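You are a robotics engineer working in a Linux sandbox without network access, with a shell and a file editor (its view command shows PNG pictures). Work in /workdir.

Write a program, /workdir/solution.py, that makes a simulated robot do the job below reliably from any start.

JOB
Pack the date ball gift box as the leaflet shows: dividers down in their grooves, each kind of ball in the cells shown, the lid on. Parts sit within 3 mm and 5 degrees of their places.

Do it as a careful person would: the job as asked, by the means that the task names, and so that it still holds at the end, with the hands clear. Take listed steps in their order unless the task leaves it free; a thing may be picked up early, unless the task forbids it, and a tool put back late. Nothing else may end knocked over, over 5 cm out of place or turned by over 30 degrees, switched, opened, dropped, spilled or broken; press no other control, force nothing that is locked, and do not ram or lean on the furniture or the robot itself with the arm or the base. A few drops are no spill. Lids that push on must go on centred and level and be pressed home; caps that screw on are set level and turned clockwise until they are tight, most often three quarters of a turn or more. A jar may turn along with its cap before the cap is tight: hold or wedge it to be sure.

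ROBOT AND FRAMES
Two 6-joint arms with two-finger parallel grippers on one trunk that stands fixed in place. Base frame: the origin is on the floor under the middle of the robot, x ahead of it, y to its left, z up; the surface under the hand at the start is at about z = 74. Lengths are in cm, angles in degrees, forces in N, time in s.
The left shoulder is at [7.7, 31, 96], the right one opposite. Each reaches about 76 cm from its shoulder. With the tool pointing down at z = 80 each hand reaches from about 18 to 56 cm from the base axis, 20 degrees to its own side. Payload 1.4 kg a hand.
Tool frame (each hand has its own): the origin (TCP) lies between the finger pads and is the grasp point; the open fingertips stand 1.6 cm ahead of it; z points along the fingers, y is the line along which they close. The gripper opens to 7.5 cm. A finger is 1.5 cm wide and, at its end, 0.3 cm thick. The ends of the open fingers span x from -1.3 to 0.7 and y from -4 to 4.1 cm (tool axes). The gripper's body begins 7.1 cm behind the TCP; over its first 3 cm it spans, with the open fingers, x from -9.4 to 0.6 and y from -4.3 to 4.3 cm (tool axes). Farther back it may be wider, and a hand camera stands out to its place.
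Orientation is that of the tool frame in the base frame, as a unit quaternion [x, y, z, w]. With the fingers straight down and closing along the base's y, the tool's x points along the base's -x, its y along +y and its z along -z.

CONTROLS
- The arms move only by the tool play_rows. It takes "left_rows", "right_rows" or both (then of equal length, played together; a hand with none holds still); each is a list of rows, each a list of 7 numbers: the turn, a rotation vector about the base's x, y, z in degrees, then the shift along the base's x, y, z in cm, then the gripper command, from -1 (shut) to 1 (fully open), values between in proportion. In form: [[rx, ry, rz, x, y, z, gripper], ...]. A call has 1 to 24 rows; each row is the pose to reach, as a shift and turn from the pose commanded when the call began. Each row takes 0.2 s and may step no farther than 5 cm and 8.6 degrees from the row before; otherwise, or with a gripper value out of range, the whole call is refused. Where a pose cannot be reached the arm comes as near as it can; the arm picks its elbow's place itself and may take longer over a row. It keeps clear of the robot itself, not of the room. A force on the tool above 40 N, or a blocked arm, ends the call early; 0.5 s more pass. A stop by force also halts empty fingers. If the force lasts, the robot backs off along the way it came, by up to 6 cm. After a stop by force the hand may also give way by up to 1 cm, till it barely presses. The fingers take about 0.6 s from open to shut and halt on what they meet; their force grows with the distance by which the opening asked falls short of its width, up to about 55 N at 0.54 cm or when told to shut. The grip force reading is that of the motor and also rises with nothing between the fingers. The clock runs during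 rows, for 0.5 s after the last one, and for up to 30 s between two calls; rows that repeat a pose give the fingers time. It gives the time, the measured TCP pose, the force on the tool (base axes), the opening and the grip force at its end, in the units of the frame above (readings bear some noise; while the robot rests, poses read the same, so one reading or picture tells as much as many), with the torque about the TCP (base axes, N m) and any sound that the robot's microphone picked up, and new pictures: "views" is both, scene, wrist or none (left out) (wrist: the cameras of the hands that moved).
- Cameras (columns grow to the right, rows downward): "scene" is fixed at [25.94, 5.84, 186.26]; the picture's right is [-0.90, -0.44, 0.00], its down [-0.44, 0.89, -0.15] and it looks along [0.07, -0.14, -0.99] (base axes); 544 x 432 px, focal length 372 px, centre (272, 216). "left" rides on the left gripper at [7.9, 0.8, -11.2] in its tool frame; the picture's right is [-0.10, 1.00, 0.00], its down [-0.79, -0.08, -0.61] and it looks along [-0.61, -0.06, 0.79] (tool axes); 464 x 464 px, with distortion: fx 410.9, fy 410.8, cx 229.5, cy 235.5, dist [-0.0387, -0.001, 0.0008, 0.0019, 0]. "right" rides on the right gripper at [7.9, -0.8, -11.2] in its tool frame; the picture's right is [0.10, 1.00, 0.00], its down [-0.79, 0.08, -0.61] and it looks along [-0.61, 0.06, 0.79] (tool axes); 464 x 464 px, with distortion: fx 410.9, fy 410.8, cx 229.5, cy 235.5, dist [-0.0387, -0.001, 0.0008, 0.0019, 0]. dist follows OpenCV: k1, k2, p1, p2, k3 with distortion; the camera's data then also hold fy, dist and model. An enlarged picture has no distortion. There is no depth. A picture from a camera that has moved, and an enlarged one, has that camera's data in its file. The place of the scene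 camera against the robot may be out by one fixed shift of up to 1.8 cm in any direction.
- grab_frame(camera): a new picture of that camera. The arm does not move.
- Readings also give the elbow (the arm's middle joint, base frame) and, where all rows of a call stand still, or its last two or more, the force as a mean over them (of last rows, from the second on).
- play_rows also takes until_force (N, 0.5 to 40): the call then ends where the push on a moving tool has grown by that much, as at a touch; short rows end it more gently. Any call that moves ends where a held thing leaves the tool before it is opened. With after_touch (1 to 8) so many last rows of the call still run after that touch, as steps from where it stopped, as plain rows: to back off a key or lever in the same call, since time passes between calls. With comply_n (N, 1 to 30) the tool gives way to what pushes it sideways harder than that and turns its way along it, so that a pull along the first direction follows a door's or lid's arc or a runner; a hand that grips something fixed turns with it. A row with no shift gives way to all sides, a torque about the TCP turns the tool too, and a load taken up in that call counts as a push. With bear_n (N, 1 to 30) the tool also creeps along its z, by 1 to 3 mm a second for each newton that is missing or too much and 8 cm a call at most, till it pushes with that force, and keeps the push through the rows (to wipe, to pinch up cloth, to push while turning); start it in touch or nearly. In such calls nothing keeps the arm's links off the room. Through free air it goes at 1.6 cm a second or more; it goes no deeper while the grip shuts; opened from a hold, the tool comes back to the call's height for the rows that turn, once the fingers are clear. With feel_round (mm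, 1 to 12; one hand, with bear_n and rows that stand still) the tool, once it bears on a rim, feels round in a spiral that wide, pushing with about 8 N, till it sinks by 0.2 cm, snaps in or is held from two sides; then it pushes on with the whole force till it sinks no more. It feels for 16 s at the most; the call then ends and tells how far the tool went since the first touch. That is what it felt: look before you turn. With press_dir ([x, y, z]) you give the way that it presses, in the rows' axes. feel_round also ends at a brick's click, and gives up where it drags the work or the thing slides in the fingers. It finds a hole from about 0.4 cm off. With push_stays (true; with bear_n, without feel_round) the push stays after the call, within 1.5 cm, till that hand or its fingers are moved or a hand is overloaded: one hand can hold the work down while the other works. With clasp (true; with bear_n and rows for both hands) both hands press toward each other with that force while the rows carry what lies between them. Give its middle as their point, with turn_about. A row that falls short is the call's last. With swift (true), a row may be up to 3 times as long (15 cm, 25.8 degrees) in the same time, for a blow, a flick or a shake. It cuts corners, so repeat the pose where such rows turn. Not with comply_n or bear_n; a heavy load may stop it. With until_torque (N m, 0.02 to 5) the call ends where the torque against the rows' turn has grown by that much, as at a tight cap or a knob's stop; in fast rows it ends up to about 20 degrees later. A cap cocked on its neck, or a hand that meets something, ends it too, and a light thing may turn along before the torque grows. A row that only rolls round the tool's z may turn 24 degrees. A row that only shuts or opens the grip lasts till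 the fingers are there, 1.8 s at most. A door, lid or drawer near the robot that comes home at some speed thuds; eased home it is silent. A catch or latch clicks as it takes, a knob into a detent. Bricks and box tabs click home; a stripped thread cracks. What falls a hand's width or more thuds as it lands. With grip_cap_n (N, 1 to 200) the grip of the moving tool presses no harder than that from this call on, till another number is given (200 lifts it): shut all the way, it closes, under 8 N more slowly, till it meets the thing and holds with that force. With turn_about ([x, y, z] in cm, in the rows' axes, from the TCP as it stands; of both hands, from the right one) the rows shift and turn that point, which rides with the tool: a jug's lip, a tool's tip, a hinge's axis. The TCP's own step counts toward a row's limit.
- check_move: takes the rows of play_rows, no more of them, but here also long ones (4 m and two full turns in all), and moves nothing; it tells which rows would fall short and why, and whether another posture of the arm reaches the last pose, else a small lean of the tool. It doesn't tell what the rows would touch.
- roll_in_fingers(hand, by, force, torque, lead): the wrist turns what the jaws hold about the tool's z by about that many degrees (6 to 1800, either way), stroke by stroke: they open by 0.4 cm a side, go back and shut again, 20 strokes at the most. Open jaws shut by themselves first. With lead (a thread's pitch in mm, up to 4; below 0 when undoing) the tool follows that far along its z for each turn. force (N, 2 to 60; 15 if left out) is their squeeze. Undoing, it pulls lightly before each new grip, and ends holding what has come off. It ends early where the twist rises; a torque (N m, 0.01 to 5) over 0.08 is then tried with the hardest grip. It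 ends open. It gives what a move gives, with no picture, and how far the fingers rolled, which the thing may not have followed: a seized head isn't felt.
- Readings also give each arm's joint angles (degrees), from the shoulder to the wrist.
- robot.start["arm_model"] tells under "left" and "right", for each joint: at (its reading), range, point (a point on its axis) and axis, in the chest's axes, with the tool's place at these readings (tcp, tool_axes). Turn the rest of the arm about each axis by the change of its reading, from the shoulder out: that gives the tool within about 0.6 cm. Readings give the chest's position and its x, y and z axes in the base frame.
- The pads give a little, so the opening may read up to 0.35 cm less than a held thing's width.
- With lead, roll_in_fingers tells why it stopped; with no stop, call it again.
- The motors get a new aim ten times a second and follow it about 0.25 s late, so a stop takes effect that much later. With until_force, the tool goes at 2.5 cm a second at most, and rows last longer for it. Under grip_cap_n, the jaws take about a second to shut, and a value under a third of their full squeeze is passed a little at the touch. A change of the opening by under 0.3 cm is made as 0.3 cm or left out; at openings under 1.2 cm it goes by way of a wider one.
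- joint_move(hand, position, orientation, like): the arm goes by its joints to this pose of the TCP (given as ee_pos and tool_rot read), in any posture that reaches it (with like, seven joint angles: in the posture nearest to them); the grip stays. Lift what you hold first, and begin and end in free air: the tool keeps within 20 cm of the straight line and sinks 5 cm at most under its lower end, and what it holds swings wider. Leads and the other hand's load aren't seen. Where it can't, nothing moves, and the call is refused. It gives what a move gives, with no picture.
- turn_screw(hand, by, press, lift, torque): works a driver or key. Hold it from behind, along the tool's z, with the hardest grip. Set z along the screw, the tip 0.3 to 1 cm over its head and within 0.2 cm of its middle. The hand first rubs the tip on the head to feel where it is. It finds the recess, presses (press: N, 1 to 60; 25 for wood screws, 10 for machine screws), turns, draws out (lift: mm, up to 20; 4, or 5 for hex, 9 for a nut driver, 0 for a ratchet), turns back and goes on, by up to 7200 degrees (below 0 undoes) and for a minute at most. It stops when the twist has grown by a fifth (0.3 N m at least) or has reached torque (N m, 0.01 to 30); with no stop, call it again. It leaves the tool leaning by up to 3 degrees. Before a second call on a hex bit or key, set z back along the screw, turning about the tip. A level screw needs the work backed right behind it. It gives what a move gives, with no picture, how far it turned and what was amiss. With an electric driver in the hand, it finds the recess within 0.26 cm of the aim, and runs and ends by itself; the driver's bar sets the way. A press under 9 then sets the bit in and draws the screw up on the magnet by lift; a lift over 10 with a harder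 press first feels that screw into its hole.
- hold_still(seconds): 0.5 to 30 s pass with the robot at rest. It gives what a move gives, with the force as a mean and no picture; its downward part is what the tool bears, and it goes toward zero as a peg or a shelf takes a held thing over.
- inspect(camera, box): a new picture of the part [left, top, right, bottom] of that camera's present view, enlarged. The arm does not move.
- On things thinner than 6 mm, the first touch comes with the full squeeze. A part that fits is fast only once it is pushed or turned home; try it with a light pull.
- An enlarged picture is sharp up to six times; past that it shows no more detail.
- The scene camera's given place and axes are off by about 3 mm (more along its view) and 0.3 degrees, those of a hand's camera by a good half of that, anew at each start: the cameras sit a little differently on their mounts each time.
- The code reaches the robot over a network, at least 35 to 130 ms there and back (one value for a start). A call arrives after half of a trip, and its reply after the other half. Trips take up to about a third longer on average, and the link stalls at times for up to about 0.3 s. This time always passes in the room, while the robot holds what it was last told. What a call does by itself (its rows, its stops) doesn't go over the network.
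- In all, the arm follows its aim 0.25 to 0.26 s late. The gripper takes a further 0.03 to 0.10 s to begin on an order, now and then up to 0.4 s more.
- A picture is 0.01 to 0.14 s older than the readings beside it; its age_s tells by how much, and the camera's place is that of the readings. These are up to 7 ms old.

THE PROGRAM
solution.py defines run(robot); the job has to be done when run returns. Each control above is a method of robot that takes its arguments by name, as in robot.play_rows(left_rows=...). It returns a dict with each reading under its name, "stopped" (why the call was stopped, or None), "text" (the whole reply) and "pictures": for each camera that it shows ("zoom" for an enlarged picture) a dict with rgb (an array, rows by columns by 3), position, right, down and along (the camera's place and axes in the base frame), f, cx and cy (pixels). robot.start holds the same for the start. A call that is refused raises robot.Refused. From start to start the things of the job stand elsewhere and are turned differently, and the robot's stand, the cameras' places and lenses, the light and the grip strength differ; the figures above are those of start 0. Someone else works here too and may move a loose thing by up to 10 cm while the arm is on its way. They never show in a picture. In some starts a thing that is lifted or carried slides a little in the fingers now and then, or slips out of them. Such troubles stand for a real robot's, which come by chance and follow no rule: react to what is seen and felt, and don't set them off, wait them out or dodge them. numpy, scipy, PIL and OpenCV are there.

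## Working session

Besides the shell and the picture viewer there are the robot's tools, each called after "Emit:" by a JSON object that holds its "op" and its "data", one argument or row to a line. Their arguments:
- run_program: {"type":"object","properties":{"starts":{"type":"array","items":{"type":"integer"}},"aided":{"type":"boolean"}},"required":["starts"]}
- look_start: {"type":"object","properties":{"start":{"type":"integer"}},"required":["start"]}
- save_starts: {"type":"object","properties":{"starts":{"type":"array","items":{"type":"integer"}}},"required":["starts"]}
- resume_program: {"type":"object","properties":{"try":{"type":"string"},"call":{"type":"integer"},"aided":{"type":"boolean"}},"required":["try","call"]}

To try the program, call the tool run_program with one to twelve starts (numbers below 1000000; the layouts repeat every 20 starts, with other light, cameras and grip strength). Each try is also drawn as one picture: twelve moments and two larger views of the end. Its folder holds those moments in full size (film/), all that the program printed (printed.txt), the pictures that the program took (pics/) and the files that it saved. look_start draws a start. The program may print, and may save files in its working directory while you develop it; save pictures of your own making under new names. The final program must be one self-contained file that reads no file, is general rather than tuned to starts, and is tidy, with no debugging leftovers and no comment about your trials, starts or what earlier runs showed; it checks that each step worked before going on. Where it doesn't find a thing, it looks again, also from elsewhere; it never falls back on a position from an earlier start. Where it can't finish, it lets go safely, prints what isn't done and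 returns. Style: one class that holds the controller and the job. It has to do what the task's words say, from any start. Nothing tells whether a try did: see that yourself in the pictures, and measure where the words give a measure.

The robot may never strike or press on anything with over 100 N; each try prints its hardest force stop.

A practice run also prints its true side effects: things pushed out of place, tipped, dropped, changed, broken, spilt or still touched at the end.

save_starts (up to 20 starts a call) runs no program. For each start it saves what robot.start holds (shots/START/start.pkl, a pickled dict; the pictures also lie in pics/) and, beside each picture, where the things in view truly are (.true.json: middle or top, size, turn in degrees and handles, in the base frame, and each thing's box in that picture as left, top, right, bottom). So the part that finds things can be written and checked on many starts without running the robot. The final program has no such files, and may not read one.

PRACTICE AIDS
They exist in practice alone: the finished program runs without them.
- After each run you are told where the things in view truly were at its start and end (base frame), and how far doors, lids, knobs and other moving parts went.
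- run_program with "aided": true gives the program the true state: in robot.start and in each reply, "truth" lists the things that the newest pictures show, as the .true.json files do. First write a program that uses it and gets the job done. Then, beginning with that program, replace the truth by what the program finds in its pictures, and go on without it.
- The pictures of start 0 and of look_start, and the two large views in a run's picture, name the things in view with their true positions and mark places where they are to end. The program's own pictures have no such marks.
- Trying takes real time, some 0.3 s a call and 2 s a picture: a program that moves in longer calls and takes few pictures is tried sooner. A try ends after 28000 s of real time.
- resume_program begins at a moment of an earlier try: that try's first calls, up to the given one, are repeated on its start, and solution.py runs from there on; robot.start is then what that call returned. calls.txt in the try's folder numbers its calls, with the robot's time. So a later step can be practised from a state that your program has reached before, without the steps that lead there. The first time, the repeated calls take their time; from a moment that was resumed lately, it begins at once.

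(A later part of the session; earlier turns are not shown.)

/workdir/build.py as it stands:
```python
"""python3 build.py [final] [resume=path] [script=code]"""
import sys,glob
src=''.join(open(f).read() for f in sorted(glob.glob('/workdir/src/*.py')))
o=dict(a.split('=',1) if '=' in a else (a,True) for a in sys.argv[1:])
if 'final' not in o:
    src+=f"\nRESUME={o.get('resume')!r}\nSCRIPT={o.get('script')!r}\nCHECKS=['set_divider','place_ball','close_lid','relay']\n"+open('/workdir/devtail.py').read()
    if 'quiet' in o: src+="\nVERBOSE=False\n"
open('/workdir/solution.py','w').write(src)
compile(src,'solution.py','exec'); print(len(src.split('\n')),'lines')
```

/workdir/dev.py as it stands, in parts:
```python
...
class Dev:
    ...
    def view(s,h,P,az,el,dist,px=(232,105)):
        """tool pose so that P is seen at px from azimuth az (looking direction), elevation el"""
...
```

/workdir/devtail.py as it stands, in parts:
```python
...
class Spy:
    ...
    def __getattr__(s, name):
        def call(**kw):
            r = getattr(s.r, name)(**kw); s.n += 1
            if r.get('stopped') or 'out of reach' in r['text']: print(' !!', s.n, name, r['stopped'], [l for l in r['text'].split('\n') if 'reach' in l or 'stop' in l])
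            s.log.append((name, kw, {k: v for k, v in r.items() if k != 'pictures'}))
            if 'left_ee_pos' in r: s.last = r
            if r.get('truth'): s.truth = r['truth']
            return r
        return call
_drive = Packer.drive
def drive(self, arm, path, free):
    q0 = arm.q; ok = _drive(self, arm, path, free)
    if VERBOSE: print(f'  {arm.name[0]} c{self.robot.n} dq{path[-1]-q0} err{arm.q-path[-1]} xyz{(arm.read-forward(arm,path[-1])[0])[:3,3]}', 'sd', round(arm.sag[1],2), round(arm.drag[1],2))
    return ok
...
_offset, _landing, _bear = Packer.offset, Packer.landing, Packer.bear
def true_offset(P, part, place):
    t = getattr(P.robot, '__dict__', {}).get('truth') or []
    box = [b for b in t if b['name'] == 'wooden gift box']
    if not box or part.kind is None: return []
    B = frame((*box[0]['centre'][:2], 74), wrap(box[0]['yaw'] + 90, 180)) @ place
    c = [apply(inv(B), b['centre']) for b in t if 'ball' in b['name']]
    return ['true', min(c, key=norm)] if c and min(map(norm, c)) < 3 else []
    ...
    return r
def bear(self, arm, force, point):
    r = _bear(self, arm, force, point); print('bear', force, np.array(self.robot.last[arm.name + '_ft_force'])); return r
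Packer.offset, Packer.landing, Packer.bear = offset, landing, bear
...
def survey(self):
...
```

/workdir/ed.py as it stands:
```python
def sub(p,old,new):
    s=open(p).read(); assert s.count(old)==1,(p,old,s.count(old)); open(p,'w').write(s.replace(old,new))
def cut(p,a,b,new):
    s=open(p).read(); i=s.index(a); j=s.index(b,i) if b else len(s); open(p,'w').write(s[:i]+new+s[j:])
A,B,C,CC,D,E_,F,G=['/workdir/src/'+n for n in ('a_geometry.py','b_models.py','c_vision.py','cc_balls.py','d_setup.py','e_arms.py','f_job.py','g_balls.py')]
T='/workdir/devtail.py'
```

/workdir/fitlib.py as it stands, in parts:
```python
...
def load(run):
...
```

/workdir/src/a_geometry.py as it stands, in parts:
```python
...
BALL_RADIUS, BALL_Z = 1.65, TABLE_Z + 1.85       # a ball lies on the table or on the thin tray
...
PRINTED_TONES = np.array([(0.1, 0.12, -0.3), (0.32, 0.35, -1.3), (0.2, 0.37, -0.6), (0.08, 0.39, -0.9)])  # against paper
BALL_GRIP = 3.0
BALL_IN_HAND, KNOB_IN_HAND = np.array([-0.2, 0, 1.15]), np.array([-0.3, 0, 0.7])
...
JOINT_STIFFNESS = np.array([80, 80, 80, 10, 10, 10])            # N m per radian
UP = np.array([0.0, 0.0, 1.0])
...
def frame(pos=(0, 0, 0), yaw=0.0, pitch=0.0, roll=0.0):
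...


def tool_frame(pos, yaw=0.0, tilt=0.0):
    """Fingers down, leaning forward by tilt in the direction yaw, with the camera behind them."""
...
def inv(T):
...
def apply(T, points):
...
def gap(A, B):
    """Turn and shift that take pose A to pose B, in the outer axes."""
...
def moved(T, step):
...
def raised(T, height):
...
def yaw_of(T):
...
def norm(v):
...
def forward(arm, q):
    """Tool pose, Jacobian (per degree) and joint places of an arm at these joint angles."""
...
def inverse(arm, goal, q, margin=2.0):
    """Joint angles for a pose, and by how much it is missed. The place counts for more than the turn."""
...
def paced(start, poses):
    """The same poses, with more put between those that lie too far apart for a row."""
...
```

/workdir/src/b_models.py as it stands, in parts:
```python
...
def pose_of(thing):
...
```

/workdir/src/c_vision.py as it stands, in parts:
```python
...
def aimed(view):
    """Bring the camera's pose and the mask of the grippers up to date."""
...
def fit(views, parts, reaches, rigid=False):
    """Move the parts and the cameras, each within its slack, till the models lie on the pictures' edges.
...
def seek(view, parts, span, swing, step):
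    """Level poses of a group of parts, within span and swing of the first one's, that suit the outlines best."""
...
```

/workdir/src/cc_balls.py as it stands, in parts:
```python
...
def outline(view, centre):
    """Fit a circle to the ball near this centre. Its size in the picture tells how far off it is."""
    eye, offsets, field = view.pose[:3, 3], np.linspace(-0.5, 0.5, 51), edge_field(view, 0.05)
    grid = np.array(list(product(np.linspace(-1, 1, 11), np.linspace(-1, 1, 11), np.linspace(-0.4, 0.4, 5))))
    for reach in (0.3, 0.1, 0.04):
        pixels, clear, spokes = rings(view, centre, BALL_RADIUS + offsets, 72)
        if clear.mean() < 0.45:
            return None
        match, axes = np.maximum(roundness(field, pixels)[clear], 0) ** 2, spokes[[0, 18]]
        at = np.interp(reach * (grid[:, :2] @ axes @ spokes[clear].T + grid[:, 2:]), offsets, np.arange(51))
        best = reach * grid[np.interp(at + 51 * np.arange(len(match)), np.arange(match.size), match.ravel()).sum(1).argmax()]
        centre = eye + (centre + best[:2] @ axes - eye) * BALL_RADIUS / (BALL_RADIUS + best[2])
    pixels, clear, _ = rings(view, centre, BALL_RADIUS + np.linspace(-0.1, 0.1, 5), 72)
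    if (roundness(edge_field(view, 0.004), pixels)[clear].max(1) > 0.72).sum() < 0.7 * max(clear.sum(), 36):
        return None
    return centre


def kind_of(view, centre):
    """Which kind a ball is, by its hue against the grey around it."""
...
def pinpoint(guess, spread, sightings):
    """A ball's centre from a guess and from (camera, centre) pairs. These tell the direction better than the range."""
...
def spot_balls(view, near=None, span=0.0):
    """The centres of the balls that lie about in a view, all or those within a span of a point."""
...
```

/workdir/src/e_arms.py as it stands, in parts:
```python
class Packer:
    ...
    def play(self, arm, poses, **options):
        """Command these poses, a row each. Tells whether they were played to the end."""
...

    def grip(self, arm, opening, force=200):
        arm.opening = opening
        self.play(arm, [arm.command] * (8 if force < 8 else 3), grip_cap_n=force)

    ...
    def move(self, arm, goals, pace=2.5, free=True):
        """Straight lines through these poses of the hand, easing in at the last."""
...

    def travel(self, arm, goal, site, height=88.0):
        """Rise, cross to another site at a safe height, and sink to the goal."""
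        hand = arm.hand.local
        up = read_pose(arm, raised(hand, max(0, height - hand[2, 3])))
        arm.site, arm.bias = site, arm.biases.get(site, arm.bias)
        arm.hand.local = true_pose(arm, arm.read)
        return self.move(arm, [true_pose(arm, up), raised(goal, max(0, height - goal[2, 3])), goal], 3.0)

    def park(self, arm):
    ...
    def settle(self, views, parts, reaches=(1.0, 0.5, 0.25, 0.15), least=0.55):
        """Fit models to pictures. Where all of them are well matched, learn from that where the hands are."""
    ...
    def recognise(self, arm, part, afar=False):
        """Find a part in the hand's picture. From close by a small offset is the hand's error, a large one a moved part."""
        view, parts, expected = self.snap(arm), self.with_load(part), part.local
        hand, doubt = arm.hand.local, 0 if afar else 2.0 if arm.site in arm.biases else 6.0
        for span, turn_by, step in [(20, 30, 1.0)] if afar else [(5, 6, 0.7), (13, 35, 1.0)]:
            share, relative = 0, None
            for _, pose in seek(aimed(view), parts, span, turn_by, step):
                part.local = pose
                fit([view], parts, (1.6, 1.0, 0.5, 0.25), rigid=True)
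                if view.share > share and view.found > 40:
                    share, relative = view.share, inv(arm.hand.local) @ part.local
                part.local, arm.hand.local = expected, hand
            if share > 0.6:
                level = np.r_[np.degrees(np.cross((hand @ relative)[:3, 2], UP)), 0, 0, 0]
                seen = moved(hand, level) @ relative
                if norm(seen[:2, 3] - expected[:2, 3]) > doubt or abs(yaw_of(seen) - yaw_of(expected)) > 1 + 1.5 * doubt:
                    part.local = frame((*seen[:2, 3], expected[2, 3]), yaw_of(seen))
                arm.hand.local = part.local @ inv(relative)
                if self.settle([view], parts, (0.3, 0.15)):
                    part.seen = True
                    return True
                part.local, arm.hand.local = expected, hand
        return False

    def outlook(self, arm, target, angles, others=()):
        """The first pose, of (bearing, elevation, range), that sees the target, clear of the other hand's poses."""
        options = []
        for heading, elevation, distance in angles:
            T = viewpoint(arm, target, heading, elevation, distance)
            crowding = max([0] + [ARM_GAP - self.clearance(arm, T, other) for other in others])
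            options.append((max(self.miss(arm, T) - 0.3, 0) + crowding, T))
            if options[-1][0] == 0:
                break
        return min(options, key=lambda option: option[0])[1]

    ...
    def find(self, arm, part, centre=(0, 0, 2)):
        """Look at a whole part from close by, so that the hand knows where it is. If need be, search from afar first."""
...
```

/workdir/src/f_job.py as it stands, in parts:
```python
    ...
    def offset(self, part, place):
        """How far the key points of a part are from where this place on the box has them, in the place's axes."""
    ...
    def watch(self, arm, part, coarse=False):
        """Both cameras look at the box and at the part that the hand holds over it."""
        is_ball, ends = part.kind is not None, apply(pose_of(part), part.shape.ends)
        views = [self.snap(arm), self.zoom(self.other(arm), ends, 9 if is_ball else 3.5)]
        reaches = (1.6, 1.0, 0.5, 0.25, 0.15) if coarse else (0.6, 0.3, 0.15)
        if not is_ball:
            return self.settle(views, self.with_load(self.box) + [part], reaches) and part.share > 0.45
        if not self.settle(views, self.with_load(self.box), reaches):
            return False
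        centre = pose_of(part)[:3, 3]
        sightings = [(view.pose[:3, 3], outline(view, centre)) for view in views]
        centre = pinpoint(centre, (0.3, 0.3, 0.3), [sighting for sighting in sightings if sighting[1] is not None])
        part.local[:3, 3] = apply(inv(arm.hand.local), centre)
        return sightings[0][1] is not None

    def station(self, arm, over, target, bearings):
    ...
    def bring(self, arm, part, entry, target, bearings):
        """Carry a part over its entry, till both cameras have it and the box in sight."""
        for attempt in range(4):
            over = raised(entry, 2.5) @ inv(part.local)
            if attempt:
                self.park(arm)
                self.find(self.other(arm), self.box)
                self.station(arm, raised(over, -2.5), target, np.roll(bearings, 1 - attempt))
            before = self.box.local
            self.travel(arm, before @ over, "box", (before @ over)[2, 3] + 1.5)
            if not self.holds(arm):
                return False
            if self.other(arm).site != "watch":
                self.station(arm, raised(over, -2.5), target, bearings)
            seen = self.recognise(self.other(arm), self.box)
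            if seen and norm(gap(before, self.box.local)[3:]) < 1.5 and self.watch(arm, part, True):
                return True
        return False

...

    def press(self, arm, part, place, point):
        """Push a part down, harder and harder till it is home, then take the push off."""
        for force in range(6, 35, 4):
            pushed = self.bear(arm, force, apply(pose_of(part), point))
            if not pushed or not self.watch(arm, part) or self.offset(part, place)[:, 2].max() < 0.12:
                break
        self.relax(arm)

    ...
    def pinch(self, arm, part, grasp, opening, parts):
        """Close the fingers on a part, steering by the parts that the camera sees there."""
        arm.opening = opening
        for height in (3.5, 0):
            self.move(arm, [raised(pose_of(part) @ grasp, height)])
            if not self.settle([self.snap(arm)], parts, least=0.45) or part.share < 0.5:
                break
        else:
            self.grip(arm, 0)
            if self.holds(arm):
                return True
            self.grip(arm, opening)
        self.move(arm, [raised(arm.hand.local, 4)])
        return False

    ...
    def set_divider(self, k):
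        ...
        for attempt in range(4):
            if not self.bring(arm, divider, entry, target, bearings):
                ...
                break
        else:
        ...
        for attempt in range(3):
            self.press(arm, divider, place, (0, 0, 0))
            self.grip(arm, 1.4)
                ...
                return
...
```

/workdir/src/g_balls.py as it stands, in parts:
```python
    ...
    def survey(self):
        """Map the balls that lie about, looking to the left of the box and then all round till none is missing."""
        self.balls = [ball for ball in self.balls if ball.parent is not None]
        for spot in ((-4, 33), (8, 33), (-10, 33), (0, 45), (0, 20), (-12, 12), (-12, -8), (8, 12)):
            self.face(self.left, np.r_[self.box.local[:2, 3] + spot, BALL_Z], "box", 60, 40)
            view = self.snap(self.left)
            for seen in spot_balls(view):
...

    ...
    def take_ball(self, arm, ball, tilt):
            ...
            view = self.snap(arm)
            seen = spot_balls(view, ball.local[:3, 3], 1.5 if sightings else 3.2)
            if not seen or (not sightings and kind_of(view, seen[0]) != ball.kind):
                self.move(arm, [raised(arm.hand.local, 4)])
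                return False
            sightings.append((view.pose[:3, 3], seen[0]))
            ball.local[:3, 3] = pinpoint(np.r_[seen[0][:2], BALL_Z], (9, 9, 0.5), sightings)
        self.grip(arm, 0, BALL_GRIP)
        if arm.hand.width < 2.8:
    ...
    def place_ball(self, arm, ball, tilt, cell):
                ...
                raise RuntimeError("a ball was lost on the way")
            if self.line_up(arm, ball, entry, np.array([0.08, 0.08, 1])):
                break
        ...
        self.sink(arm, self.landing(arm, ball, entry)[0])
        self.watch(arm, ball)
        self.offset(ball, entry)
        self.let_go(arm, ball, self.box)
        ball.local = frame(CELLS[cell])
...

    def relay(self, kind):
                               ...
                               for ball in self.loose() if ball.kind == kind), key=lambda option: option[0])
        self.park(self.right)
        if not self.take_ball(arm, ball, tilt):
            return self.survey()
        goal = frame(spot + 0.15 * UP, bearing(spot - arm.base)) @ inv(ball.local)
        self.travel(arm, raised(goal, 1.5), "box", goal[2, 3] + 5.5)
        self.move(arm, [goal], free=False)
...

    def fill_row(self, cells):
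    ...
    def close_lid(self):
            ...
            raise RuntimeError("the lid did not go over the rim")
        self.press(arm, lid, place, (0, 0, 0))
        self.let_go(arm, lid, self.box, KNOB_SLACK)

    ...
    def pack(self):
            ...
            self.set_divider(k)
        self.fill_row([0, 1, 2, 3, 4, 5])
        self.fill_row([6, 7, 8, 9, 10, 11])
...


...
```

```bash
cd /workdir && python3 - <<'E'
import pickle,numpy as np
log=pickle.load(open('/workdir/runs/022_start16/log.pkl','rb'))
for a,side in ((362,'right'),(430,'left'),(455,'left')):
    for n in range(a,a+8):
        name,kw,r=log[n-1]
        if side+'_ee_pos' in r:
            b=[t['centre'] for t in r.get('truth',[]) if 'ball' in t['name'] and np.linalg.norm(np.array(t['centre'])-r[side+'_ee_pos'])<6]
            print(n,r['t'],{k:(len(v) if isinstance(v,list) else v) for k,v in kw.items() if k!='views'},r[side+'_ee_pos'],r[side+'_joint angles'],r[side+'_grip_width'],r[side+'_finger_force'],b)
print(log[363][2]['text'][:900])
E
```

```text
362 509.2 {'right_rows': 7} [34.85, 10.13, 78.07] [54.5, 48.0, 0.0, 83.7, 25.0, 90.6, 0.0] 4.8 0.1 []
364 512.7 {'right_rows': 8, 'grip_cap_n': 3.0} [35.01, 10.31, 78.16] [54.5, 48.0, 0.0, 83.6, 24.4, 90.7, -0.3] 3.25 2.5 []
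365 514.8 {'right_rows': 7} [34.94, 10.12, 81.91] [54.4, 44.2, 0.0, 81.1, 31.0, 90.6, -0.4] 3.25 2.7 []
366 518.6 {'right_rows': 16} [44.28, -12.69, 81.92] [24.7, 29.6, 0.0, 105.7, 21.3, 90.9, 0.1] 3.25 3.0 []
367 523.9 {'left_rows': 23} [44.25, -12.71, 81.88] [24.7, 29.6, 0.0, 105.8, 21.3, 90.9, 0.1] 3.25 3.3 []
430 624.5 {'left_rows': 7} [47.91, 9.22, 77.17] [26.5, 40.2, 0.0, 103.1, 6.6, 90.4, -0.3] 4.8 0.1 [[49.0, 14.9, 76.0], [48.3, 9.4, 76.0]]
432 628.1 {'left_rows': 8, 'grip_cap_n': 3.0} [48.19, 9.02, 77.23] [26.6, 40.4, 0.0, 102.6, 6.4, 90.4, 0.1] 3.26 6.4 [[48.6, 9.5, 76.0]]
433 630.2 {'left_rows': 7} [48.04, 9.19, 80.71] [26.5, 35.9, 0.0, 100.6, 13.5, 90.4, 0.0] 3.26 6.3 [[48.3, 9.6, 79.5]]
434 633.2 {'left_rows': 12} [47.38, -3.87, 81.67] [39.4, 48.2, 0.0, 76.3, 25.6, 89.9, -1.6] 3.26 5.8 [[47.8, -3.3, 80.3]]
455 661.9 {'left_rows': 7} [54.03, 9.01, 77.13] [23.5, 46.9, 0.0, 93.4, 2.8, 89.3, -1.3] 4.76 0.0 []
457 665.5 {'left_rows': 8, 'grip_cap_n': 3.0} [54.34, 8.83, 77.29] [23.6, 47.0, 0.0, 93.4, 2.0, 89.3, -1.7] 3.09 5.9 []
458 667.6 {'left_rows': 7} [54.23, 8.94, 81.0] [23.5, 42.4, 0.0, 91.5, 8.9, 89.3, -1.7] 3.09 6.1 []
459 671.3 {'left_rows': 15} [44.82, -9.95, 81.93] [46.0, 48.0, 0.0, 78.6, 16.6, 90.5, -0.1] 3.09 5.9 []
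t: 512.7
left_ee_pos: [27.27, 52.23, 100.39]
left_tool_rot: [0.026, 1.0, 0.015, 0.01]
left_ft_force: [-2.6, -3.2, -2.2]
left_mean force: [-2.01, -2.41, -1.73]
left_moment: [0.04, -0.03, 0.04]
left_grip_width: 7.5
left_finger_force: 0.0
left_joint angles: [-40.4, 12.9, 0.0, 84.5, 80.5, 90.5, -43.4]
left_elbow: [12.0, 35.11, 121.66]
right_ee_pos: [35.01, 10.31, 78.16]
right_tool_rot: [-0.449, 0.869, 0.09, 0.188]
right_ft_force: [-1.8, -2.7, 1.0]
right_mean force: [-2.03, -2.25, 0.93]
right_moment: [-0.02, -0.02, -0.01]
right_grip_width: 3.25
right_finger_force: 2.5
right_joint angles: [54.5, 48.0, 0.0, 83.6, 24.4, 90.7, -0.3]
right_elbow: [18.6, -12.4, 113.71]
right joints allow a turn about the tool's z of: [120.0, -120.0]
chest position: [0.02, -0.0, 96.01]
chest axes: [[1.0, 0.0, 0.0], [0.0, 1.0, 0.0], [0.0, 0.0, 1.0]]
```

```bash
cd /workdir && python3 - <<'E'
from ed import *
sub(A,'BALL_GRIP = 3.0','BALL_GRIP, FULL_GRIP = 1.5, 200')
sub(CC,'if clear.mean() < 0.45:','if clear.mean() < 0.35:')
sub(CC,'0.7 * max(clear.sum(), 36)','0.7 * max(clear.sum(), 32)')
cut(E_,'    def grip(','    def drive(','''    def grip(self, arm, opening, **cap):
        """Work the fingers. The joints are not led meanwhile, or they would creep on."""
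        arm.opening = opening
        self.play(arm, paced(arm.command, [forward(arm, arm.q + arm.sag)[0]] * (8 if cap else 3)), **cap)

''')
cut(E_,'    def bear(','    def travel(','''    def bear(self, arm, goal, force, point):
        """Push down at a point, on the way to a pose as read: each joint is led by as much as its load bends it."""
        J, q = forward(arm, arm.q)[1], inverse(arm, goal, arm.q, -5)[0]
        lever = (point - arm.hand.local[:3, 3]) / 100
        torques = np.degrees(J[3:].T @ -UP) / 100 + J[:3].T @ np.cross(lever, -UP)
        lead = np.degrees(force * torques / JOINT_STIFFNESS) + arm.drag * np.sign(np.round(q - arm.q, 1))
        steps = np.linspace(inverse(arm, arm.command, arm.q, -5)[0], q + arm.sag + lead, 5)[[1, 2, 3, 4, 4, 4]]
        return self.play(arm, paced(arm.command, [forward(arm, step)[0] for step in steps]))

''')
cut(E_,'        for span, turn_by, step in [(20, 30, 1.0)]','    def outlook(','''        share, relative = 0.6, None
        for span, turn_by, step in [(20, 30, 1.0)] if afar else [(5, 6, 0.7), (13, 35, 1.0)]:
            for _, pose in seek(aimed(view), parts, span, turn_by, step) if share < 0.7 else ():
                part.local = pose
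                fit([view], parts, (1.6, 1.0, 0.5, 0.25), rigid=True)
                if view.share > share and view.found > 40:
                    share, relative = view.share, inv(arm.hand.local) @ part.local
                part.local, arm.hand.local = expected, hand
        if relative is None:
            return False
        level = np.r_[np.degrees(np.cross((hand @ relative)[:3, 2], UP)), 0, 0, 0]
        seen = moved(hand, level) @ relative
        if norm(seen[:2, 3] - expected[:2, 3]) > doubt or abs(yaw_of(seen) - yaw_of(expected)) > 1 + 1.5 * doubt:
            part.local = frame((*seen[:2, 3], expected[2, 3]), yaw_of(seen))
        arm.hand.local = part.local @ inv(relative)
        if not self.settle([view], parts, (0.3, 0.15)):
            part.local, arm.hand.local = expected, hand
            return False
        part.seen = True
        return True

''')
cut(F,'    def press(','    # -----','''    def press(self, arm, part, place):
        """Push a part straight down, harder only where it sticks, till it is home. Then take the push off."""
        start, force, way = arm.read, 2, self.offset(part, place)[:, 2].max()
        while force < 35:
            sunk = start[2, 3] - arm.read[2, 3]
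            if not self.bear(arm, raised(start, -sunk - 0.4), force, pose_of(part)[:3, 3]):
                break
            if start[2, 3] - arm.read[2, 3] < sunk + 0.2:
                force += 3
            if start[2, 3] - arm.read[2, 3] > way - 0.3:
                if not self.watch(arm, part) or self.offset(part, place)[:, 2].max() < 0.12:
                    break
        self.bear(arm, arm.read, 0, pose_of(part)[:3, 3])

''')
sub(F,'self.press(arm, divider, place, (0, 0, 0))','self.press(arm, divider, place)')
sub(G,'self.press(arm, lid, place, (0, 0, 0))','self.press(arm, lid, place)')
sub(F,'self.grip(arm, 0)','self.grip(arm, 0, grip_cap_n=FULL_GRIP)')
sub(G,'self.grip(arm, 0, BALL_GRIP)','self.grip(arm, 0, grip_cap_n=BALL_GRIP)')
sub(F,'''        return sightings[0][1] is not None
''','''        return True
''')
sub(F,'''        sightings = [(view.pose[:3, 3], outline(view, centre)) for view in views]
        centre = pinpoint(centre, (0.3, 0.3, 0.3), [sighting for sighting in sightings if sighting[1] is not None])
        part.local[:3, 3] = apply(inv(arm.hand.local), centre)
''','''        if (seen := outline(views[0], centre)) is not None:
            centre = pinpoint(centre, (0.2, 0.2, 0.2), [(views[0].pose[:3, 3], seen)])
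            part.local[:3, 3] = apply(inv(arm.hand.local), centre)
''')
sub(G,'''        self.balls = [ball for ball in self.balls if ball.parent is not None]
''','''        self.balls = [ball for ball in self.balls if ball.parent is not None]
        self.park(self.right)
        self.find(self.left, self.box)
''')
sub(G,'''        self.park(self.right)
        self.find(self.left, self.box)
        self.survey()

''','''        self.park(self.right)
        self.find(self.left, self.box)

''')
sub(G,'''        self.fill_row([0, 1, 2, 3, 4, 5])''','''        self.survey()
        self.fill_row([0, 1, 2, 3, 4, 5])''')
sub(G,'''            seen = spot_balls(view, ball.local[:3, 3], 1.5 if sightings else 3.2)
            if not seen or (not sightings and kind_of(view, seen[0]) != ball.kind):
                self.move(arm, [raised(arm.hand.local, 4)])
                return False
            sightings.append((view.pose[:3, 3], seen[0]))
            ball.local[:3, 3] = pinpoint(np.r_[seen[0][:2], BALL_Z], (9, 9, 0.5), sightings)
''','''            seen = spot_balls(view, ball.local[:3, 3], 1.5 if sightings else 4.5)
            seen = [centre for centre in seen if sightings or kind_of(view, centre) == ball.kind]
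            if not seen:
                self.move(arm, [raised(arm.hand.local, 4)])
                return False
            sightings.append((view.pose[:3, 3], min(seen, key=lambda centre: norm(centre - ball.local[:3, 3]))))
            ball.local[:3, 3] = pinpoint(np.r_[sightings[-1][1][:2], BALL_Z], (9, 9, 0.5), sightings)
''')
sub(G,'np.array([0.08, 0.08, 1])','np.array([0.12, 0.12, 1])')
sub(G,'''        self.watch(arm, ball)
        self.offset(ball, entry)
''','''        self.watch(arm, ball)  #DEV
        self.offset(ball, entry)  #DEV
''')
sub(T,'''def bear(self, arm, force, point):
    r = _bear(self, arm, force, point); print('bear', force, np.array(self.robot.last[arm.name + '_ft_force'])); return r''','''def bear(self, arm, goal, force, point):
    r = _bear(self, arm, goal, force, point); print('bear', force, np.array(self.robot.last[arm.name + '_ft_force']), gap(goal, arm.read)); return r''')
sub(T,"""            if r.get('truth'): s.truth = r['truth']
""","""            if r.get('truth'):
                s.truth = r['truth']; s.box = [b for b in s.truth if b['name'] == 'wooden gift box'] or s.__dict__.get('box')
""")
sub(T,"""    box = [b for b in t if b['name'] == 'wooden gift box']
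""","""    box = P.robot.__dict__.get('box')
""")
E
grep -n "relax" src/*.py; python3 - <<'E'
import pickle
log=pickle.load(open('/workdir/runs/022_start16/log.pkl','rb'))
for n in range(366,392):
    name,kw,r=log[n]; print(n+1,name,len(r.get('truth') or []),[(t['name'][:3],t['centre']) for t in r.get('truth') or [] if 'ball' in t['name'] and t['centre'][1]<2])
E
```

```text
367 play_rows 16 []
368 grab_frame 16 []
369 grab_frame 16 []
370 inspect 16 []
371 play_rows 16 []
372 grab_frame 16 []
373 inspect 16 []
374 play_rows 16 []
375 play_rows 16 []
376 play_rows 16 []
377 play_rows 16 []
378 play_rows 16 []
379 play_rows 16 []
380 play_rows 16 []
381 play_rows 16 []
382 play_rows 16 []
383 play_rows 16 []
384 grab_frame 16 []
385 inspect 16 []
386 play_rows 16 []
387 play_rows 16 []
388 grab_frame 16 []
389 inspect 16 []
390 play_rows 16 []
391 play_rows 16 []
392 grab_frame 16 []
```

```bash
cd /workdir && python3 build.py
```

```text
1428 lines
```

Emit:
{"op": "run_program", "data": {
  "starts": [16,11],
  "aided": true
}}

```text
start 16: the program ran to its end; ended at 1337 s after 812 calls; force stops 0; side effects: none; picture: runs/024_start16/film.png
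truly, at the start (base frame, cm): wooden gift box middle [45.9, -14.5, 75.5], turned -93.0 degrees; long divider middle [42.1, -35.1, 76.3], turned 1.0 degrees; short divider middle [42.2, -38.2, 76.3], turned 1.0 degrees; short divider middle [42.2, -41.3, 76.3], turned 1.0 degrees; short divider middle [42.3, -44.4, 76.3], turned 1.0 degrees; short divider middle [42.3, -47.5, 76.3], turned 1.0 degrees; short divider middle [42.3, -50.6, 76.3], turned 1.0 degrees; coconut ball middle [55.3, 28.9, 75.6], turned 172.0 degrees; plain date ball middle [41.7, 28.8, 75.6], turned 68.0 degrees; sesame ball middle [36.4, 19.1, 76.0], turned 125.0 degrees; pistachio ball middle [54.7, 21.3, 76.0], turned 61.0 degrees; coconut ball middle [47.0, 29.8, 75.6], turned -89.0 degrees; plain date ball middle [49.0, 14.9, 76.0], turned -28.0 degrees; sesame ball middle [32.7, 29.9, 75.6], turned -169.0 degrees; pistachio ball middle [43.3, 22.0, 76.0], turned -127.0 degrees; coconut ball middle [48.3, 9.4, 76.0], turned -8.0 degrees
truly, at the end (base frame, cm): wooden gift box middle [45.1, -14.7, 75.5], turned -93.0 degrees; long divider middle [45.1, -14.7, 75.9], turned 87.0 degrees; short divider middle [44.6, -23.9, 75.9], turned -3.0 degrees; short divider middle [44.8, -19.3, 75.9], turned -3.0 degrees; short divider middle [45.1, -14.7, 75.9], turned -3.0 degrees; short divider middle [45.3, -10.1, 75.9], turned -3.0 degrees; short divider middle [45.6, -5.6, 75.9], turned -3.0 degrees; coconut ball middle [42.8, -11.7, 76.5], turned 128.0 degrees; plain date ball middle [46.8, -26.4, 76.4], turned -15.0 degrees; sesame ball middle [42.7, -2.8, 76.5], turned 100.0 degrees; pistachio ball middle [42.1, -26.0, 76.4], turned -5.0 degrees; coconut ball middle [46.6, -22.1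, 76.4], turned 178.0 degrees; plain date ball middle [42.7, -17.1, 76.4], turned -62.0 degrees; sesame ball middle [42.4, -21.4, 76.4], turned 113.0 degrees; pistachio ball middle [43.0, -7.2, 76.5], turned -162.0 degrees; coconut ball middle [48.3, -3.9, 76.4], turned -24.0 degrees
cpu 84 calls 812

start 11: the program ran to its end; ended at 767 s after 541 calls; force stops 0; side effects: none; picture: runs/024_start11/film.png
truly, at the start (base frame, cm): wooden gift box middle [34.4, -5.8, 75.5], turned -92.0 degrees; long divider middle [40.5, -27.3, 76.3], turned -9.0 degrees; short divider middle [40.0, -30.3, 76.3], turned -9.0 degrees; short divider middle [39.5, -33.4, 76.3], turned -9.0 degrees; short divider middle [39.0, -36.4, 76.3], turned -9.0 degrees; short divider middle [38.5, -39.5, 76.3], turned -9.0 degrees; short divider middle [38.0, -42.6, 76.3], turned -9.0 degrees; coconut ball middle [53.6, 36.8, 75.6], turned -179.0 degrees; plain date ball middle [36.6, 25.1, 76.0], turned -99.0 degrees; pistachio ball middle [32.1, 32.3, 76.0], turned 40.0 degrees; coconut ball middle [37.9, 30.8, 76.0], turned -89.0 degrees; plain date ball middle [43.9, 25.2, 76.0], turned 88.0 degrees; sesame ball middle [25.1, 30.8, 76.0], turned 134.0 degrees; pistachio ball middle [31.1, 25.3, 76.0], turned 81.0 degrees; coconut ball middle [40.0, 39.7, 75.6], turned -29.0 degrees; plain date ball middle [44.3, 19.2, 76.0], turned -83.0 degrees
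truly, at the end (base frame, cm): wooden gift box middle [34.0, -6.2, 75.5], turned -93.0 degrees; long divider middle [34.0, -6.2, 75.9], turned 88.0 degrees; short divider middle [33.5, -15.5, 75.9], turned -2.0 degrees; short divider middle [33.7, -10.9, 75.9], turned -3.0 degrees; short divider middle [33.9, -6.3, 75.9], turned -3.0 degrees; short divider middle [34.1, -1.7, 75.9], turned -3.0 degrees; short divider middle [34.3, 2.9, 75.9], turned -3.0 degrees; coconut ball middle [53.6, 36.8, 75.6], turned -179.0 degrees; plain date ball middle [36.6, 25.1, 76.0], turned -99.0 degrees; pistachio ball middle [32.1, 32.3, 76.0], turned 40.0 degrees; coconut ball middle [36.9, 5.1, 76.4], turned -133.0 degrees; plain date ball middle [43.9, 25.2, 76.0], turned 88.0 degrees; sesame ball middle [25.1, 30.8, 76.0], turned 134.0 degrees; pistachio ball middle [31.1, 25.3, 76.0], turned 81.0 degrees; coconut ball middle [40.0, 39.7, 75.6], turned -29.0 degrees; plain date ball middle [36.6, 0.5, 76.4], turned -115.0 degrees
FAILED RuntimeError('the box was not found')
cpu 50 calls 541
```

```bash
cd /workdir; python3 summ.py 24 | cut -c1-150; grep -h -E "^rests|^took" runs/024_start16/dev.txt | cut -c1-120
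```

```text
024_start11
  c15 set_divider 0: fits 20 align 8 plunges 1 bear 2,2,2,2,0 stops 0 [-0.06 0.02 0.01 -0.06 0. -0.01]
  c60 set_divider 1: fits 17 align 6 plunges 1 bear 2,2,2,5,0 stops 0 [ 0.03 -0.07 0.01 0.03 -0.01 0.04]
  c101 set_divider 2: fits 23 align 8 plunges 3 bear 2,2,2,2,5,8,0 stops 0 [ 0.06 -0.11 -0. 0.06 -0.08 0.03]
  c162 set_divider 3: fits 25 align 27 plunges 2 bear 2,2,2,0 stops 0 [ 0.01 -0.01 -0.01 0.01 -0.04 0.04]
  c247 set_divider 4: fits 16 align 4 plunges 1 bear 2,2,2,5,0 stops 0 [ 0.04 -0.03 -0.01 0.04 -0.05 0.02]
  c283 set_divider 5: fits 22 align 12 plunges 2 bear 2,2,2,0 stops 0 [ 0.03 -0.03 -0.02 0.03 -0.06 0.03]
  c342 place_ball 7 1: fits 8 align 4 plunges 0 bear  stops 0 
  c370 place_ball 0 0: fits 10 align 9 plunges 0 bear  stops 0 
  c405 place_ball 14 2: fits 4 align 0 plunges 0 bear  stops 4 
  c428 place_ball 14 2: fits 4 align 0 plunges 0 bear  stops 5 
  c450 place_ball 14 2: fits 4 align 0 plunges 0 bear  stops 5 
  c471 place_ball 14 2: fits 4 align 0 plunges 0 bear  stops 4 
  c493 place_ball 14 2: fits 4 align 0 plunges 0 bear  stops 5 
  c514 place_ball 14 2: fits 3 align 0 plunges 0 bear  stops 11 
   RuntimeError: the box was not found
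024_start16
  c15 set_divider 0: fits 21 align 5 plunges 1 bear 2,2,2,0 stops 0 [ 0.02 0.03 0.02 0.02 -0.02 0.01]
  c53 set_divider 1: fits 33 align 15 plunges 1 bear 2,2,2,0 stops 0 [ 0.04 -0.07 0.03 0.04 -0.03 0.02]
  c114 set_divider 2: fits 45 align 3 plunges 1 bear 2,2,2,5,8,0 stops 0 [ 0.05 -0.06 0.04 0.05 -0.01 0.01]
  c163 set_divider 3: fits 18 align 6 plunges 1 bear 2,2,2,2,5,8,0 stops 0 [ 0.04 -0.05 0.01 0.04 -0. 0.02]
  c208 set_divider 4: fits 38 align 3 plunges 1 bear 2,2,2,0 stops 0 [-0.06 -0.05 -0.01 -0.06 -0.05 -0. ]
  c251 set_divider 5: fits 22 align 9 plunges 1 bear 2,2,2,5,8,0 stops 0 [ 0.03 0. 0. 0.03 -0.03 -0.01]
  c310 place_ball 28 2: fits 4 align 0 plunges 0 bear  stops 0 
  c330 place_ball 28 2: fits 8 align 4 plunges 0 bear  stops 0 
  c356 place_ball 35 3: fits 9 align 7 plunges 0 bear  stops 0 
  c388 place_ball 35 0: fits 8 align 4 plunges 0 bear  stops 0 
  c412 place_ball 35 1: fits 9 align 7 plunges 0 bear  stops 0 
  c443 relay 1: fits 0 align 0 plunges 0 bear  stops 0 
  c461 place_ball 28 5: fits 9 align 5 plunges 0 bear  stops 0 
  c491 relay 0: fits 0 align 0 plunges 0 bear  stops 0 
  c510 place_ball 28 4: fits 9 align 5 plunges 0 bear  stops 0 
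  c541 place_ball 28 6: fits 8 align 4 plunges 0 bear  stops 0 
  c566 place_ball 35 7: fits 8 align 3 plunges 0 bear  stops 0 
  c591 place_ball 35 8: fits 4 align 0 plunges 0 bear  stops 0 
  c606 place_ball 35 8: fits 8 align 5 plunges 0 bear  stops 0 
  c632 place_ball 35 9: fits 9 align 8 plunges 0 bear  stops 0 
  c666 relay 2: fits 0 align 0 plunges 0 bear  stops 0 
  c682 place_ball 21 10: fits 8 align 4 plunges 0 bear  stops 0 
  c714 relay 3: fits 0 align 0 plunges 0 bear  stops 0 
  c727 place_ball 28 11: fits 9 align 5 plunges 0 bear  stops 0 
  c758 close_lid: fits 19 align 11 plunges 1 bear 2,2,2,5,8,0 stops 0 
took False width 4.8 force 0.1 in hand [34.97 11.7  76.45]
took True width 3.22 force 6.0 in hand [-0.13  0.    1.26]
rests [ 0.32  0.17 -0.  ]
took True width 3.26 force 2.3 in hand [-0.18  0.    1.33]
rests [ 0.18  0.05 -0.  ]
took True width 3.24 force 2.4 in hand [-0.24  0.    1.3 ]
rests [ 0.43 -0.54 -0.  ] true [ 0.33 -0.55  0.1 ]
took True width 3.12 force 4.1 in hand [-0.03  0.    0.95]
rests [-0.12  0.01 -0.  ]
took True width 3.09 force 4.8 in hand [-0.45  0.    1.55]
took True width 3.28 force 0.8 in hand [-0.14  0.    1.11]
rests [ 0.01 -0.04 -0.  ] true [ 0.01 -0.09  0.  ]
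took True width 3.28 force 4.6 in hand [-0.18  0.    1.4 ]
took True width 3.22 force 3.0 in hand [-0.06  0.    1.02]
rests [-0.14 -0.33 -0.  ] true [-0.41 -0.41  0.  ]
took True width 3.21 force 5.9 in hand [-0.18  0.    1.31]
rests [-0.5   0.16  0.  ] true [-0.72  0.26  0.1 ]
took True width 3.26 force 2.5 in hand [-0.13  0.    1.17]
rests [ 0.03  0.18 -0.  ] true [-0.19  0.48  0.1 ]
took False width 4.76 force 0.0 in hand [53.07 31.64 75.39]
took True width 3.22 force 4.4 in hand [-0.19  0.    1.25]
rests [-0.09  0.39 -0.  ] true [-0.25  0.57  0.1 ]
took True width 3.11 force 4.3 in hand [0.1  0.   1.05]
rests [ 0.07 -0.2  -0.  ] true [ 0.03 -0.22  0.  ]
took True width 3.26 force 2.7 in hand [-0.29  0.    1.19]
took True width 3.26 force 2.0 in hand [-0.24  0.    1.07]
rests [ 0.06  0.07 -0.  ] true [-0.05  0.07  0.  ]
took True width 3.22 force 4.0 in hand [-0.01  0.    1.31]
took True width 3.31 force 2.4 in hand [-0.08  0.    1.14]
rests [ 0.02  0.08 -0.  ] true [-0.1   0.06  0.  ]
```

View /workdir/runs/024_start16/film.png

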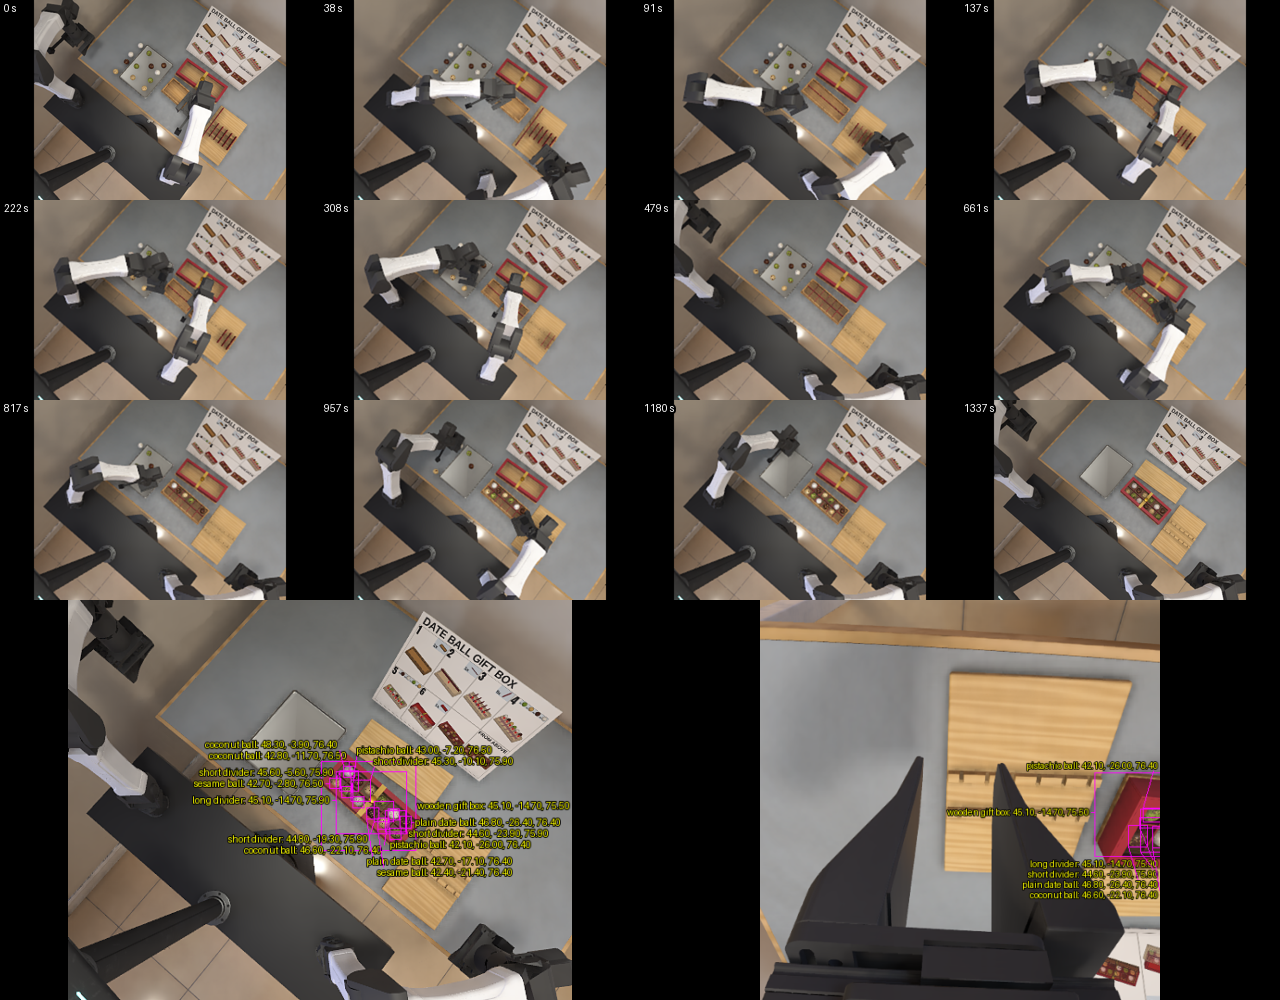

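```bash
cd /workdir && sed -n '/checkpoint 405/,/checkpoint 428/p' runs/024_start11/dev.txt | cut -c1-260 | head -32; sed -n '/checkpoint 514/,$p' runs/024_start11/dev.txt | grep '!!' | cut -c1-200 | head -4
```

```text
== checkpoint 405
== place_ball 14 2
  r c406 dq[-23.25  -4.73   1.96  13.34  -8.99 -23.79] err[ 0.34 -1.02 -0.22  0.16  0.1   0.4 ] xyz[-0.06  0.11  0.46] sd -0.12 0.67
take left sesame [23.93 21.95 75.85] 14
 !! 407 play_rows None ["left hand out of reach, approached as far as the arm can: row 9 (row 9: the arm would meet the robot's body; short by 2.3 cm and 1.0 degrees)"]
  l c407 dq[ -9.56 -62.12  71.12 -24.99   1.85   4.14] err[ 2.01  5.8  -5.79  1.88  0.57  0.45] xyz[ 1.18 -1.35  0.77] sd -0.22 0.97
 pin [26.01 20.41 76.22] seen [-0.19  0.1   0.32]
  l c409 dq[ -1.63  11.6    4.68 -18.15  -0.37  -0.02] err[-0.51 -0.19  1.45 -2.03 -0.18 -0.99] xyz[-0.02  0.26 -0.36] sd -0.22 0.97
 pin [25.82 20.45 76.41] seen [0.01 0.06 0.13] [-0.21  0.08  0.21]
 !! 411 play_rows None ["left hand out of reach, approached as far as the arm can: row 2 (row 2: the arm would meet the robot's body; short by 1.0 cm and 0.0 degrees)"]
  l c411 dq[ 0.46  9.66  0.31 -9.2   0.26  0.87] err[-0.17 -5.64  0.16  5.05 -0.02 -0.21] xyz[-0.4   0.33  1.6 ] sd -0.22 0.97
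 pin [25.77 20.43 76.41] seen [-0.16  0.1   0.21] [-0.11 -0.01  0.05]
  l c413 dq[-0.12  0.    0.    0.    0.   -0.24] err[ 0.02  0.09  0.06 -0.1   0.2   0.18] xyz[-0.01  0.05 -0.05] sd -0.22 0.97
 !! 414 play_rows None ["left hand out of reach, approached as far as the arm can: row 1 (row 1: the arm would meet the robot's body; short by 0.7 cm and 1.0 degrees)"]
  l c414 dq[ 0.28  5.51  0.   -4.93  0.    0.32] err[-0.26 -5.26  0.01  4.81 -0.02 -0.32] xyz[-0.29  0.31  1.53] sd -0.22 0.97
 pin [25.74 20.44 76.42] seen [-0.08 -0.02  0.03] [-0.1   0.05  0.07]
  l c416 dq[ 0.   0.   0.   0.   0.  -0.1] err[ 0.02  0.06 -0.02  0.02  0.06 -0.19] xyz[-0.    0.03 -0.02] sd -0.22 0.97
 !! 417 play_rows None ["left hand out of reach, approached as far as the arm can: row 1 (row 1: the arm would meet the robot's body; short by 0.6 cm and 1.0 degrees)"]
  l c417 dq[ 0.32  5.13  0.   -4.81  0.    0.69] err[-0.27 -4.78  0.06  4.35  0.04 -0.7 ] xyz[-0.25  0.35  1.38] sd -0.22 0.97
 pin [25.72 20.45 76.43] seen [-0.08  0.04  0.06] [-0.08  0.03  0.04]
  l c421 dq[ 0.   -8.8  -4.66 13.46  0.    0.  ] err[-0.15 -0.14 -0.63 -0.09  0.04 -0.51] xyz[ 0.48 -0.16  0.32] sd -0.22 0.97
took False width 4.85 force 0.0 in hand [25.72 20.45 76.43]
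  r c422 dq[-47.02  31.67 -36.3   22.29  30.08  14.84] err[-0.68  0.02 -0.28  0.13  0.02 -0.64] xyz[-0.23 -0.31  0.1 ] sd -0.12 0.66
  l c423 dq[ 30.04  36.5  -75.36  49.83   5.5   55.25] err[ 0.26 -0.85  1.38 -0.28 -0.3   0.13] xyz[-0.46  0.25 -0.05] sd -0.0 1.11
 fit162 c424 0.1s box:279/0.86 sho:17/0.89 l=0.87[ 1.02  0.21 -0.    0.54 -0.35 -0.59]
 fit163 c424 0.1s box:163/0.53 sho:0/0.00 l=0.58[ 0.88  0.33 -0.06  0.35 -0.06 -0.55]
 fit164 c424 0.1s box:276/0.85 sho:17/0.89 l=0.86[ 1.04  0.1  -5.26  1.8  -0.22 -0.59]
 fit165 c424 0.1s box:279/0.86 sho:17/0.89 l=0.87[ 0.01  0.   -0.01  0.   -0.    0.  ]
  l c425 dq[-47.65 -55.22  43.39   6.03  -5.65 -47.25] err[ 0.87 -1.01  1.36 -0.35  0.6   0.29] xyz[-0.38  0.01 -0.38] sd 0.21 0.97
  l c427 dq[ -6.73  26.86 -19.89  -7.26  -1.32  -6.08] err[-0.4   1.05 -0.72 -0.05  0.24 -0.6 ] xyz[ 0.42  0.26 -0.14] sd -0.01 0.83
surveyed 10 [(1, 34, 28), (1, 42, 28), (0, 38, 42), (2, 24, 41), (3, 32, 22), (2, 23, 33), (3, 29, 28), (3, 30, 35), (2, 24, 22), (0, 51, 39)]
== checkpoint 428
 !! 516 play_rows None ["left hand out of reach, approached as far as the arm can: row 7 (row 7: the arm would meet the robot's body; short by 0.6 cm and 1.0 degrees)"]
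 !! 518 play_rows None ["left hand out of reach, approached as far as the arm can: row 1 (row 1: the arm would meet the robot's body; short by 2.1 cm and 1.0 degrees)"]
 !! 520 play_rows None ["left hand out of reach, approached as far as the arm can: row 1 (row 1: the arm would meet the robot's body; short by 2.4 cm and 2.0 degrees)"]
 !! 523 play_rows None ["left hand out of reach, approached as far as the arm can: row 1 (row 1: the arm would meet the robot's body; short by 2.6 cm and 1.0 degrees)"]
```

```bash
cd /workdir && cat > exp2.py <<'E'
import re
out=[]
for arm in P.arms: P.park(arm)
for arm,bs in ((P.left,(-60,-30,0,30)),(P.right,(0,45))):
  for b in bs:
    for z in (76.5,81,86,92):
      for tilt,turn_by in ((-20,0),(0,0),(14,0),(35,0),(0,60),(0,-60),(0,90),(0,-90)):
        d=np.array([np.cos(np.radians(b)),np.sin(np.radians(b)),0]); o=np.r_[arm.base[:2],z]
        Ts=[tool_frame(o+r*d,b+turn_by,tilt) for r in (36,10)]
        rows=[[*map(float,gap(arm.command,T)),1.0] for T in Ts]
        t=P.robot.check_move(**{arm.name+'_rows':rows})['text']
        out.append((arm.name,b,z,tilt,turn_by,t))
pickle.dump(out,open('reach.pkl','wb'))
E
python3 build.py script="$(cat exp2.py)"
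```

```text
1428 lines
```

Emit:
{"op": "run_program", "data": {
  "starts": [11],
  "aided": true
}}

```text
start 11: the program ran to its end; ended at 23 s after 194 calls; force stops 0; side effects: none; picture: runs/025_start11/film.png
truly, at the start (base frame, cm): wooden gift box middle [34.4, -5.8, 75.5], turned -92.0 degrees; long divider middle [40.5, -27.3, 76.3], turned -9.0 degrees; short divider middle [40.0, -30.3, 76.3], turned -9.0 degrees; short divider middle [39.5, -33.4, 76.3], turned -9.0 degrees; short divider middle [39.0, -36.4, 76.3], turned -9.0 degrees; short divider middle [38.5, -39.5, 76.3], turned -9.0 degrees; short divider middle [38.0, -42.6, 76.3], turned -9.0 degrees; coconut ball middle [53.6, 36.8, 75.6], turned -179.0 degrees; plain date ball middle [36.6, 25.1, 76.0], turned -99.0 degrees; pistachio ball middle [32.1, 32.3, 76.0], turned 40.0 degrees; coconut ball middle [37.9, 30.8, 76.0], turned -89.0 degrees; plain date ball middle [43.9, 25.2, 76.0], turned 88.0 degrees; sesame ball middle [25.1, 30.8, 76.0], turned 134.0 degrees; pistachio ball middle [31.1, 25.3, 76.0], turned 81.0 degrees; coconut ball middle [40.0, 39.7, 75.6], turned -29.0 degrees; plain date ball middle [44.3, 19.2, 76.0], turned -83.0 degrees
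truly, at the end (base frame, cm): wooden gift box middle [34.4, -5.8, 75.5], turned -92.0 degrees; long divider middle [40.5, -27.3, 76.3], turned -9.0 degrees; short divider middle [40.0, -30.3, 76.3], turned -9.0 degrees; short divider middle [39.5, -33.4, 76.3], turned -9.0 degrees; short divider middle [39.0, -36.4, 76.3], turned -9.0 degrees; short divider middle [38.5, -39.5, 76.3], turned -9.0 degrees; short divider middle [38.0, -42.6, 76.3], turned -9.0 degrees; coconut ball middle [53.6, 36.8, 75.6], turned -179.0 degrees; plain date ball middle [36.6, 25.1, 76.0], turned -99.0 degrees; pistachio ball middle [32.1, 32.3, 76.0], turned 40.0 degrees; coconut ball middle [37.9, 30.8, 76.0], turned -89.0 degrees; plain date ball middle [43.9, 25.2, 76.0], turned 88.0 degrees; pistachio ball middle [31.1, 25.3, 76.0], turned 81.0 degrees; coconut ball middle [40.0, 39.7, 75.6], turned -29.0 degrees; plain date ball middle [44.3, 19.2, 76.0], turned -83.0 degrees; sesame ball middle [25.6, 19.3, 76.0], turned 91.0 degrees
cpu 1 calls 194
```

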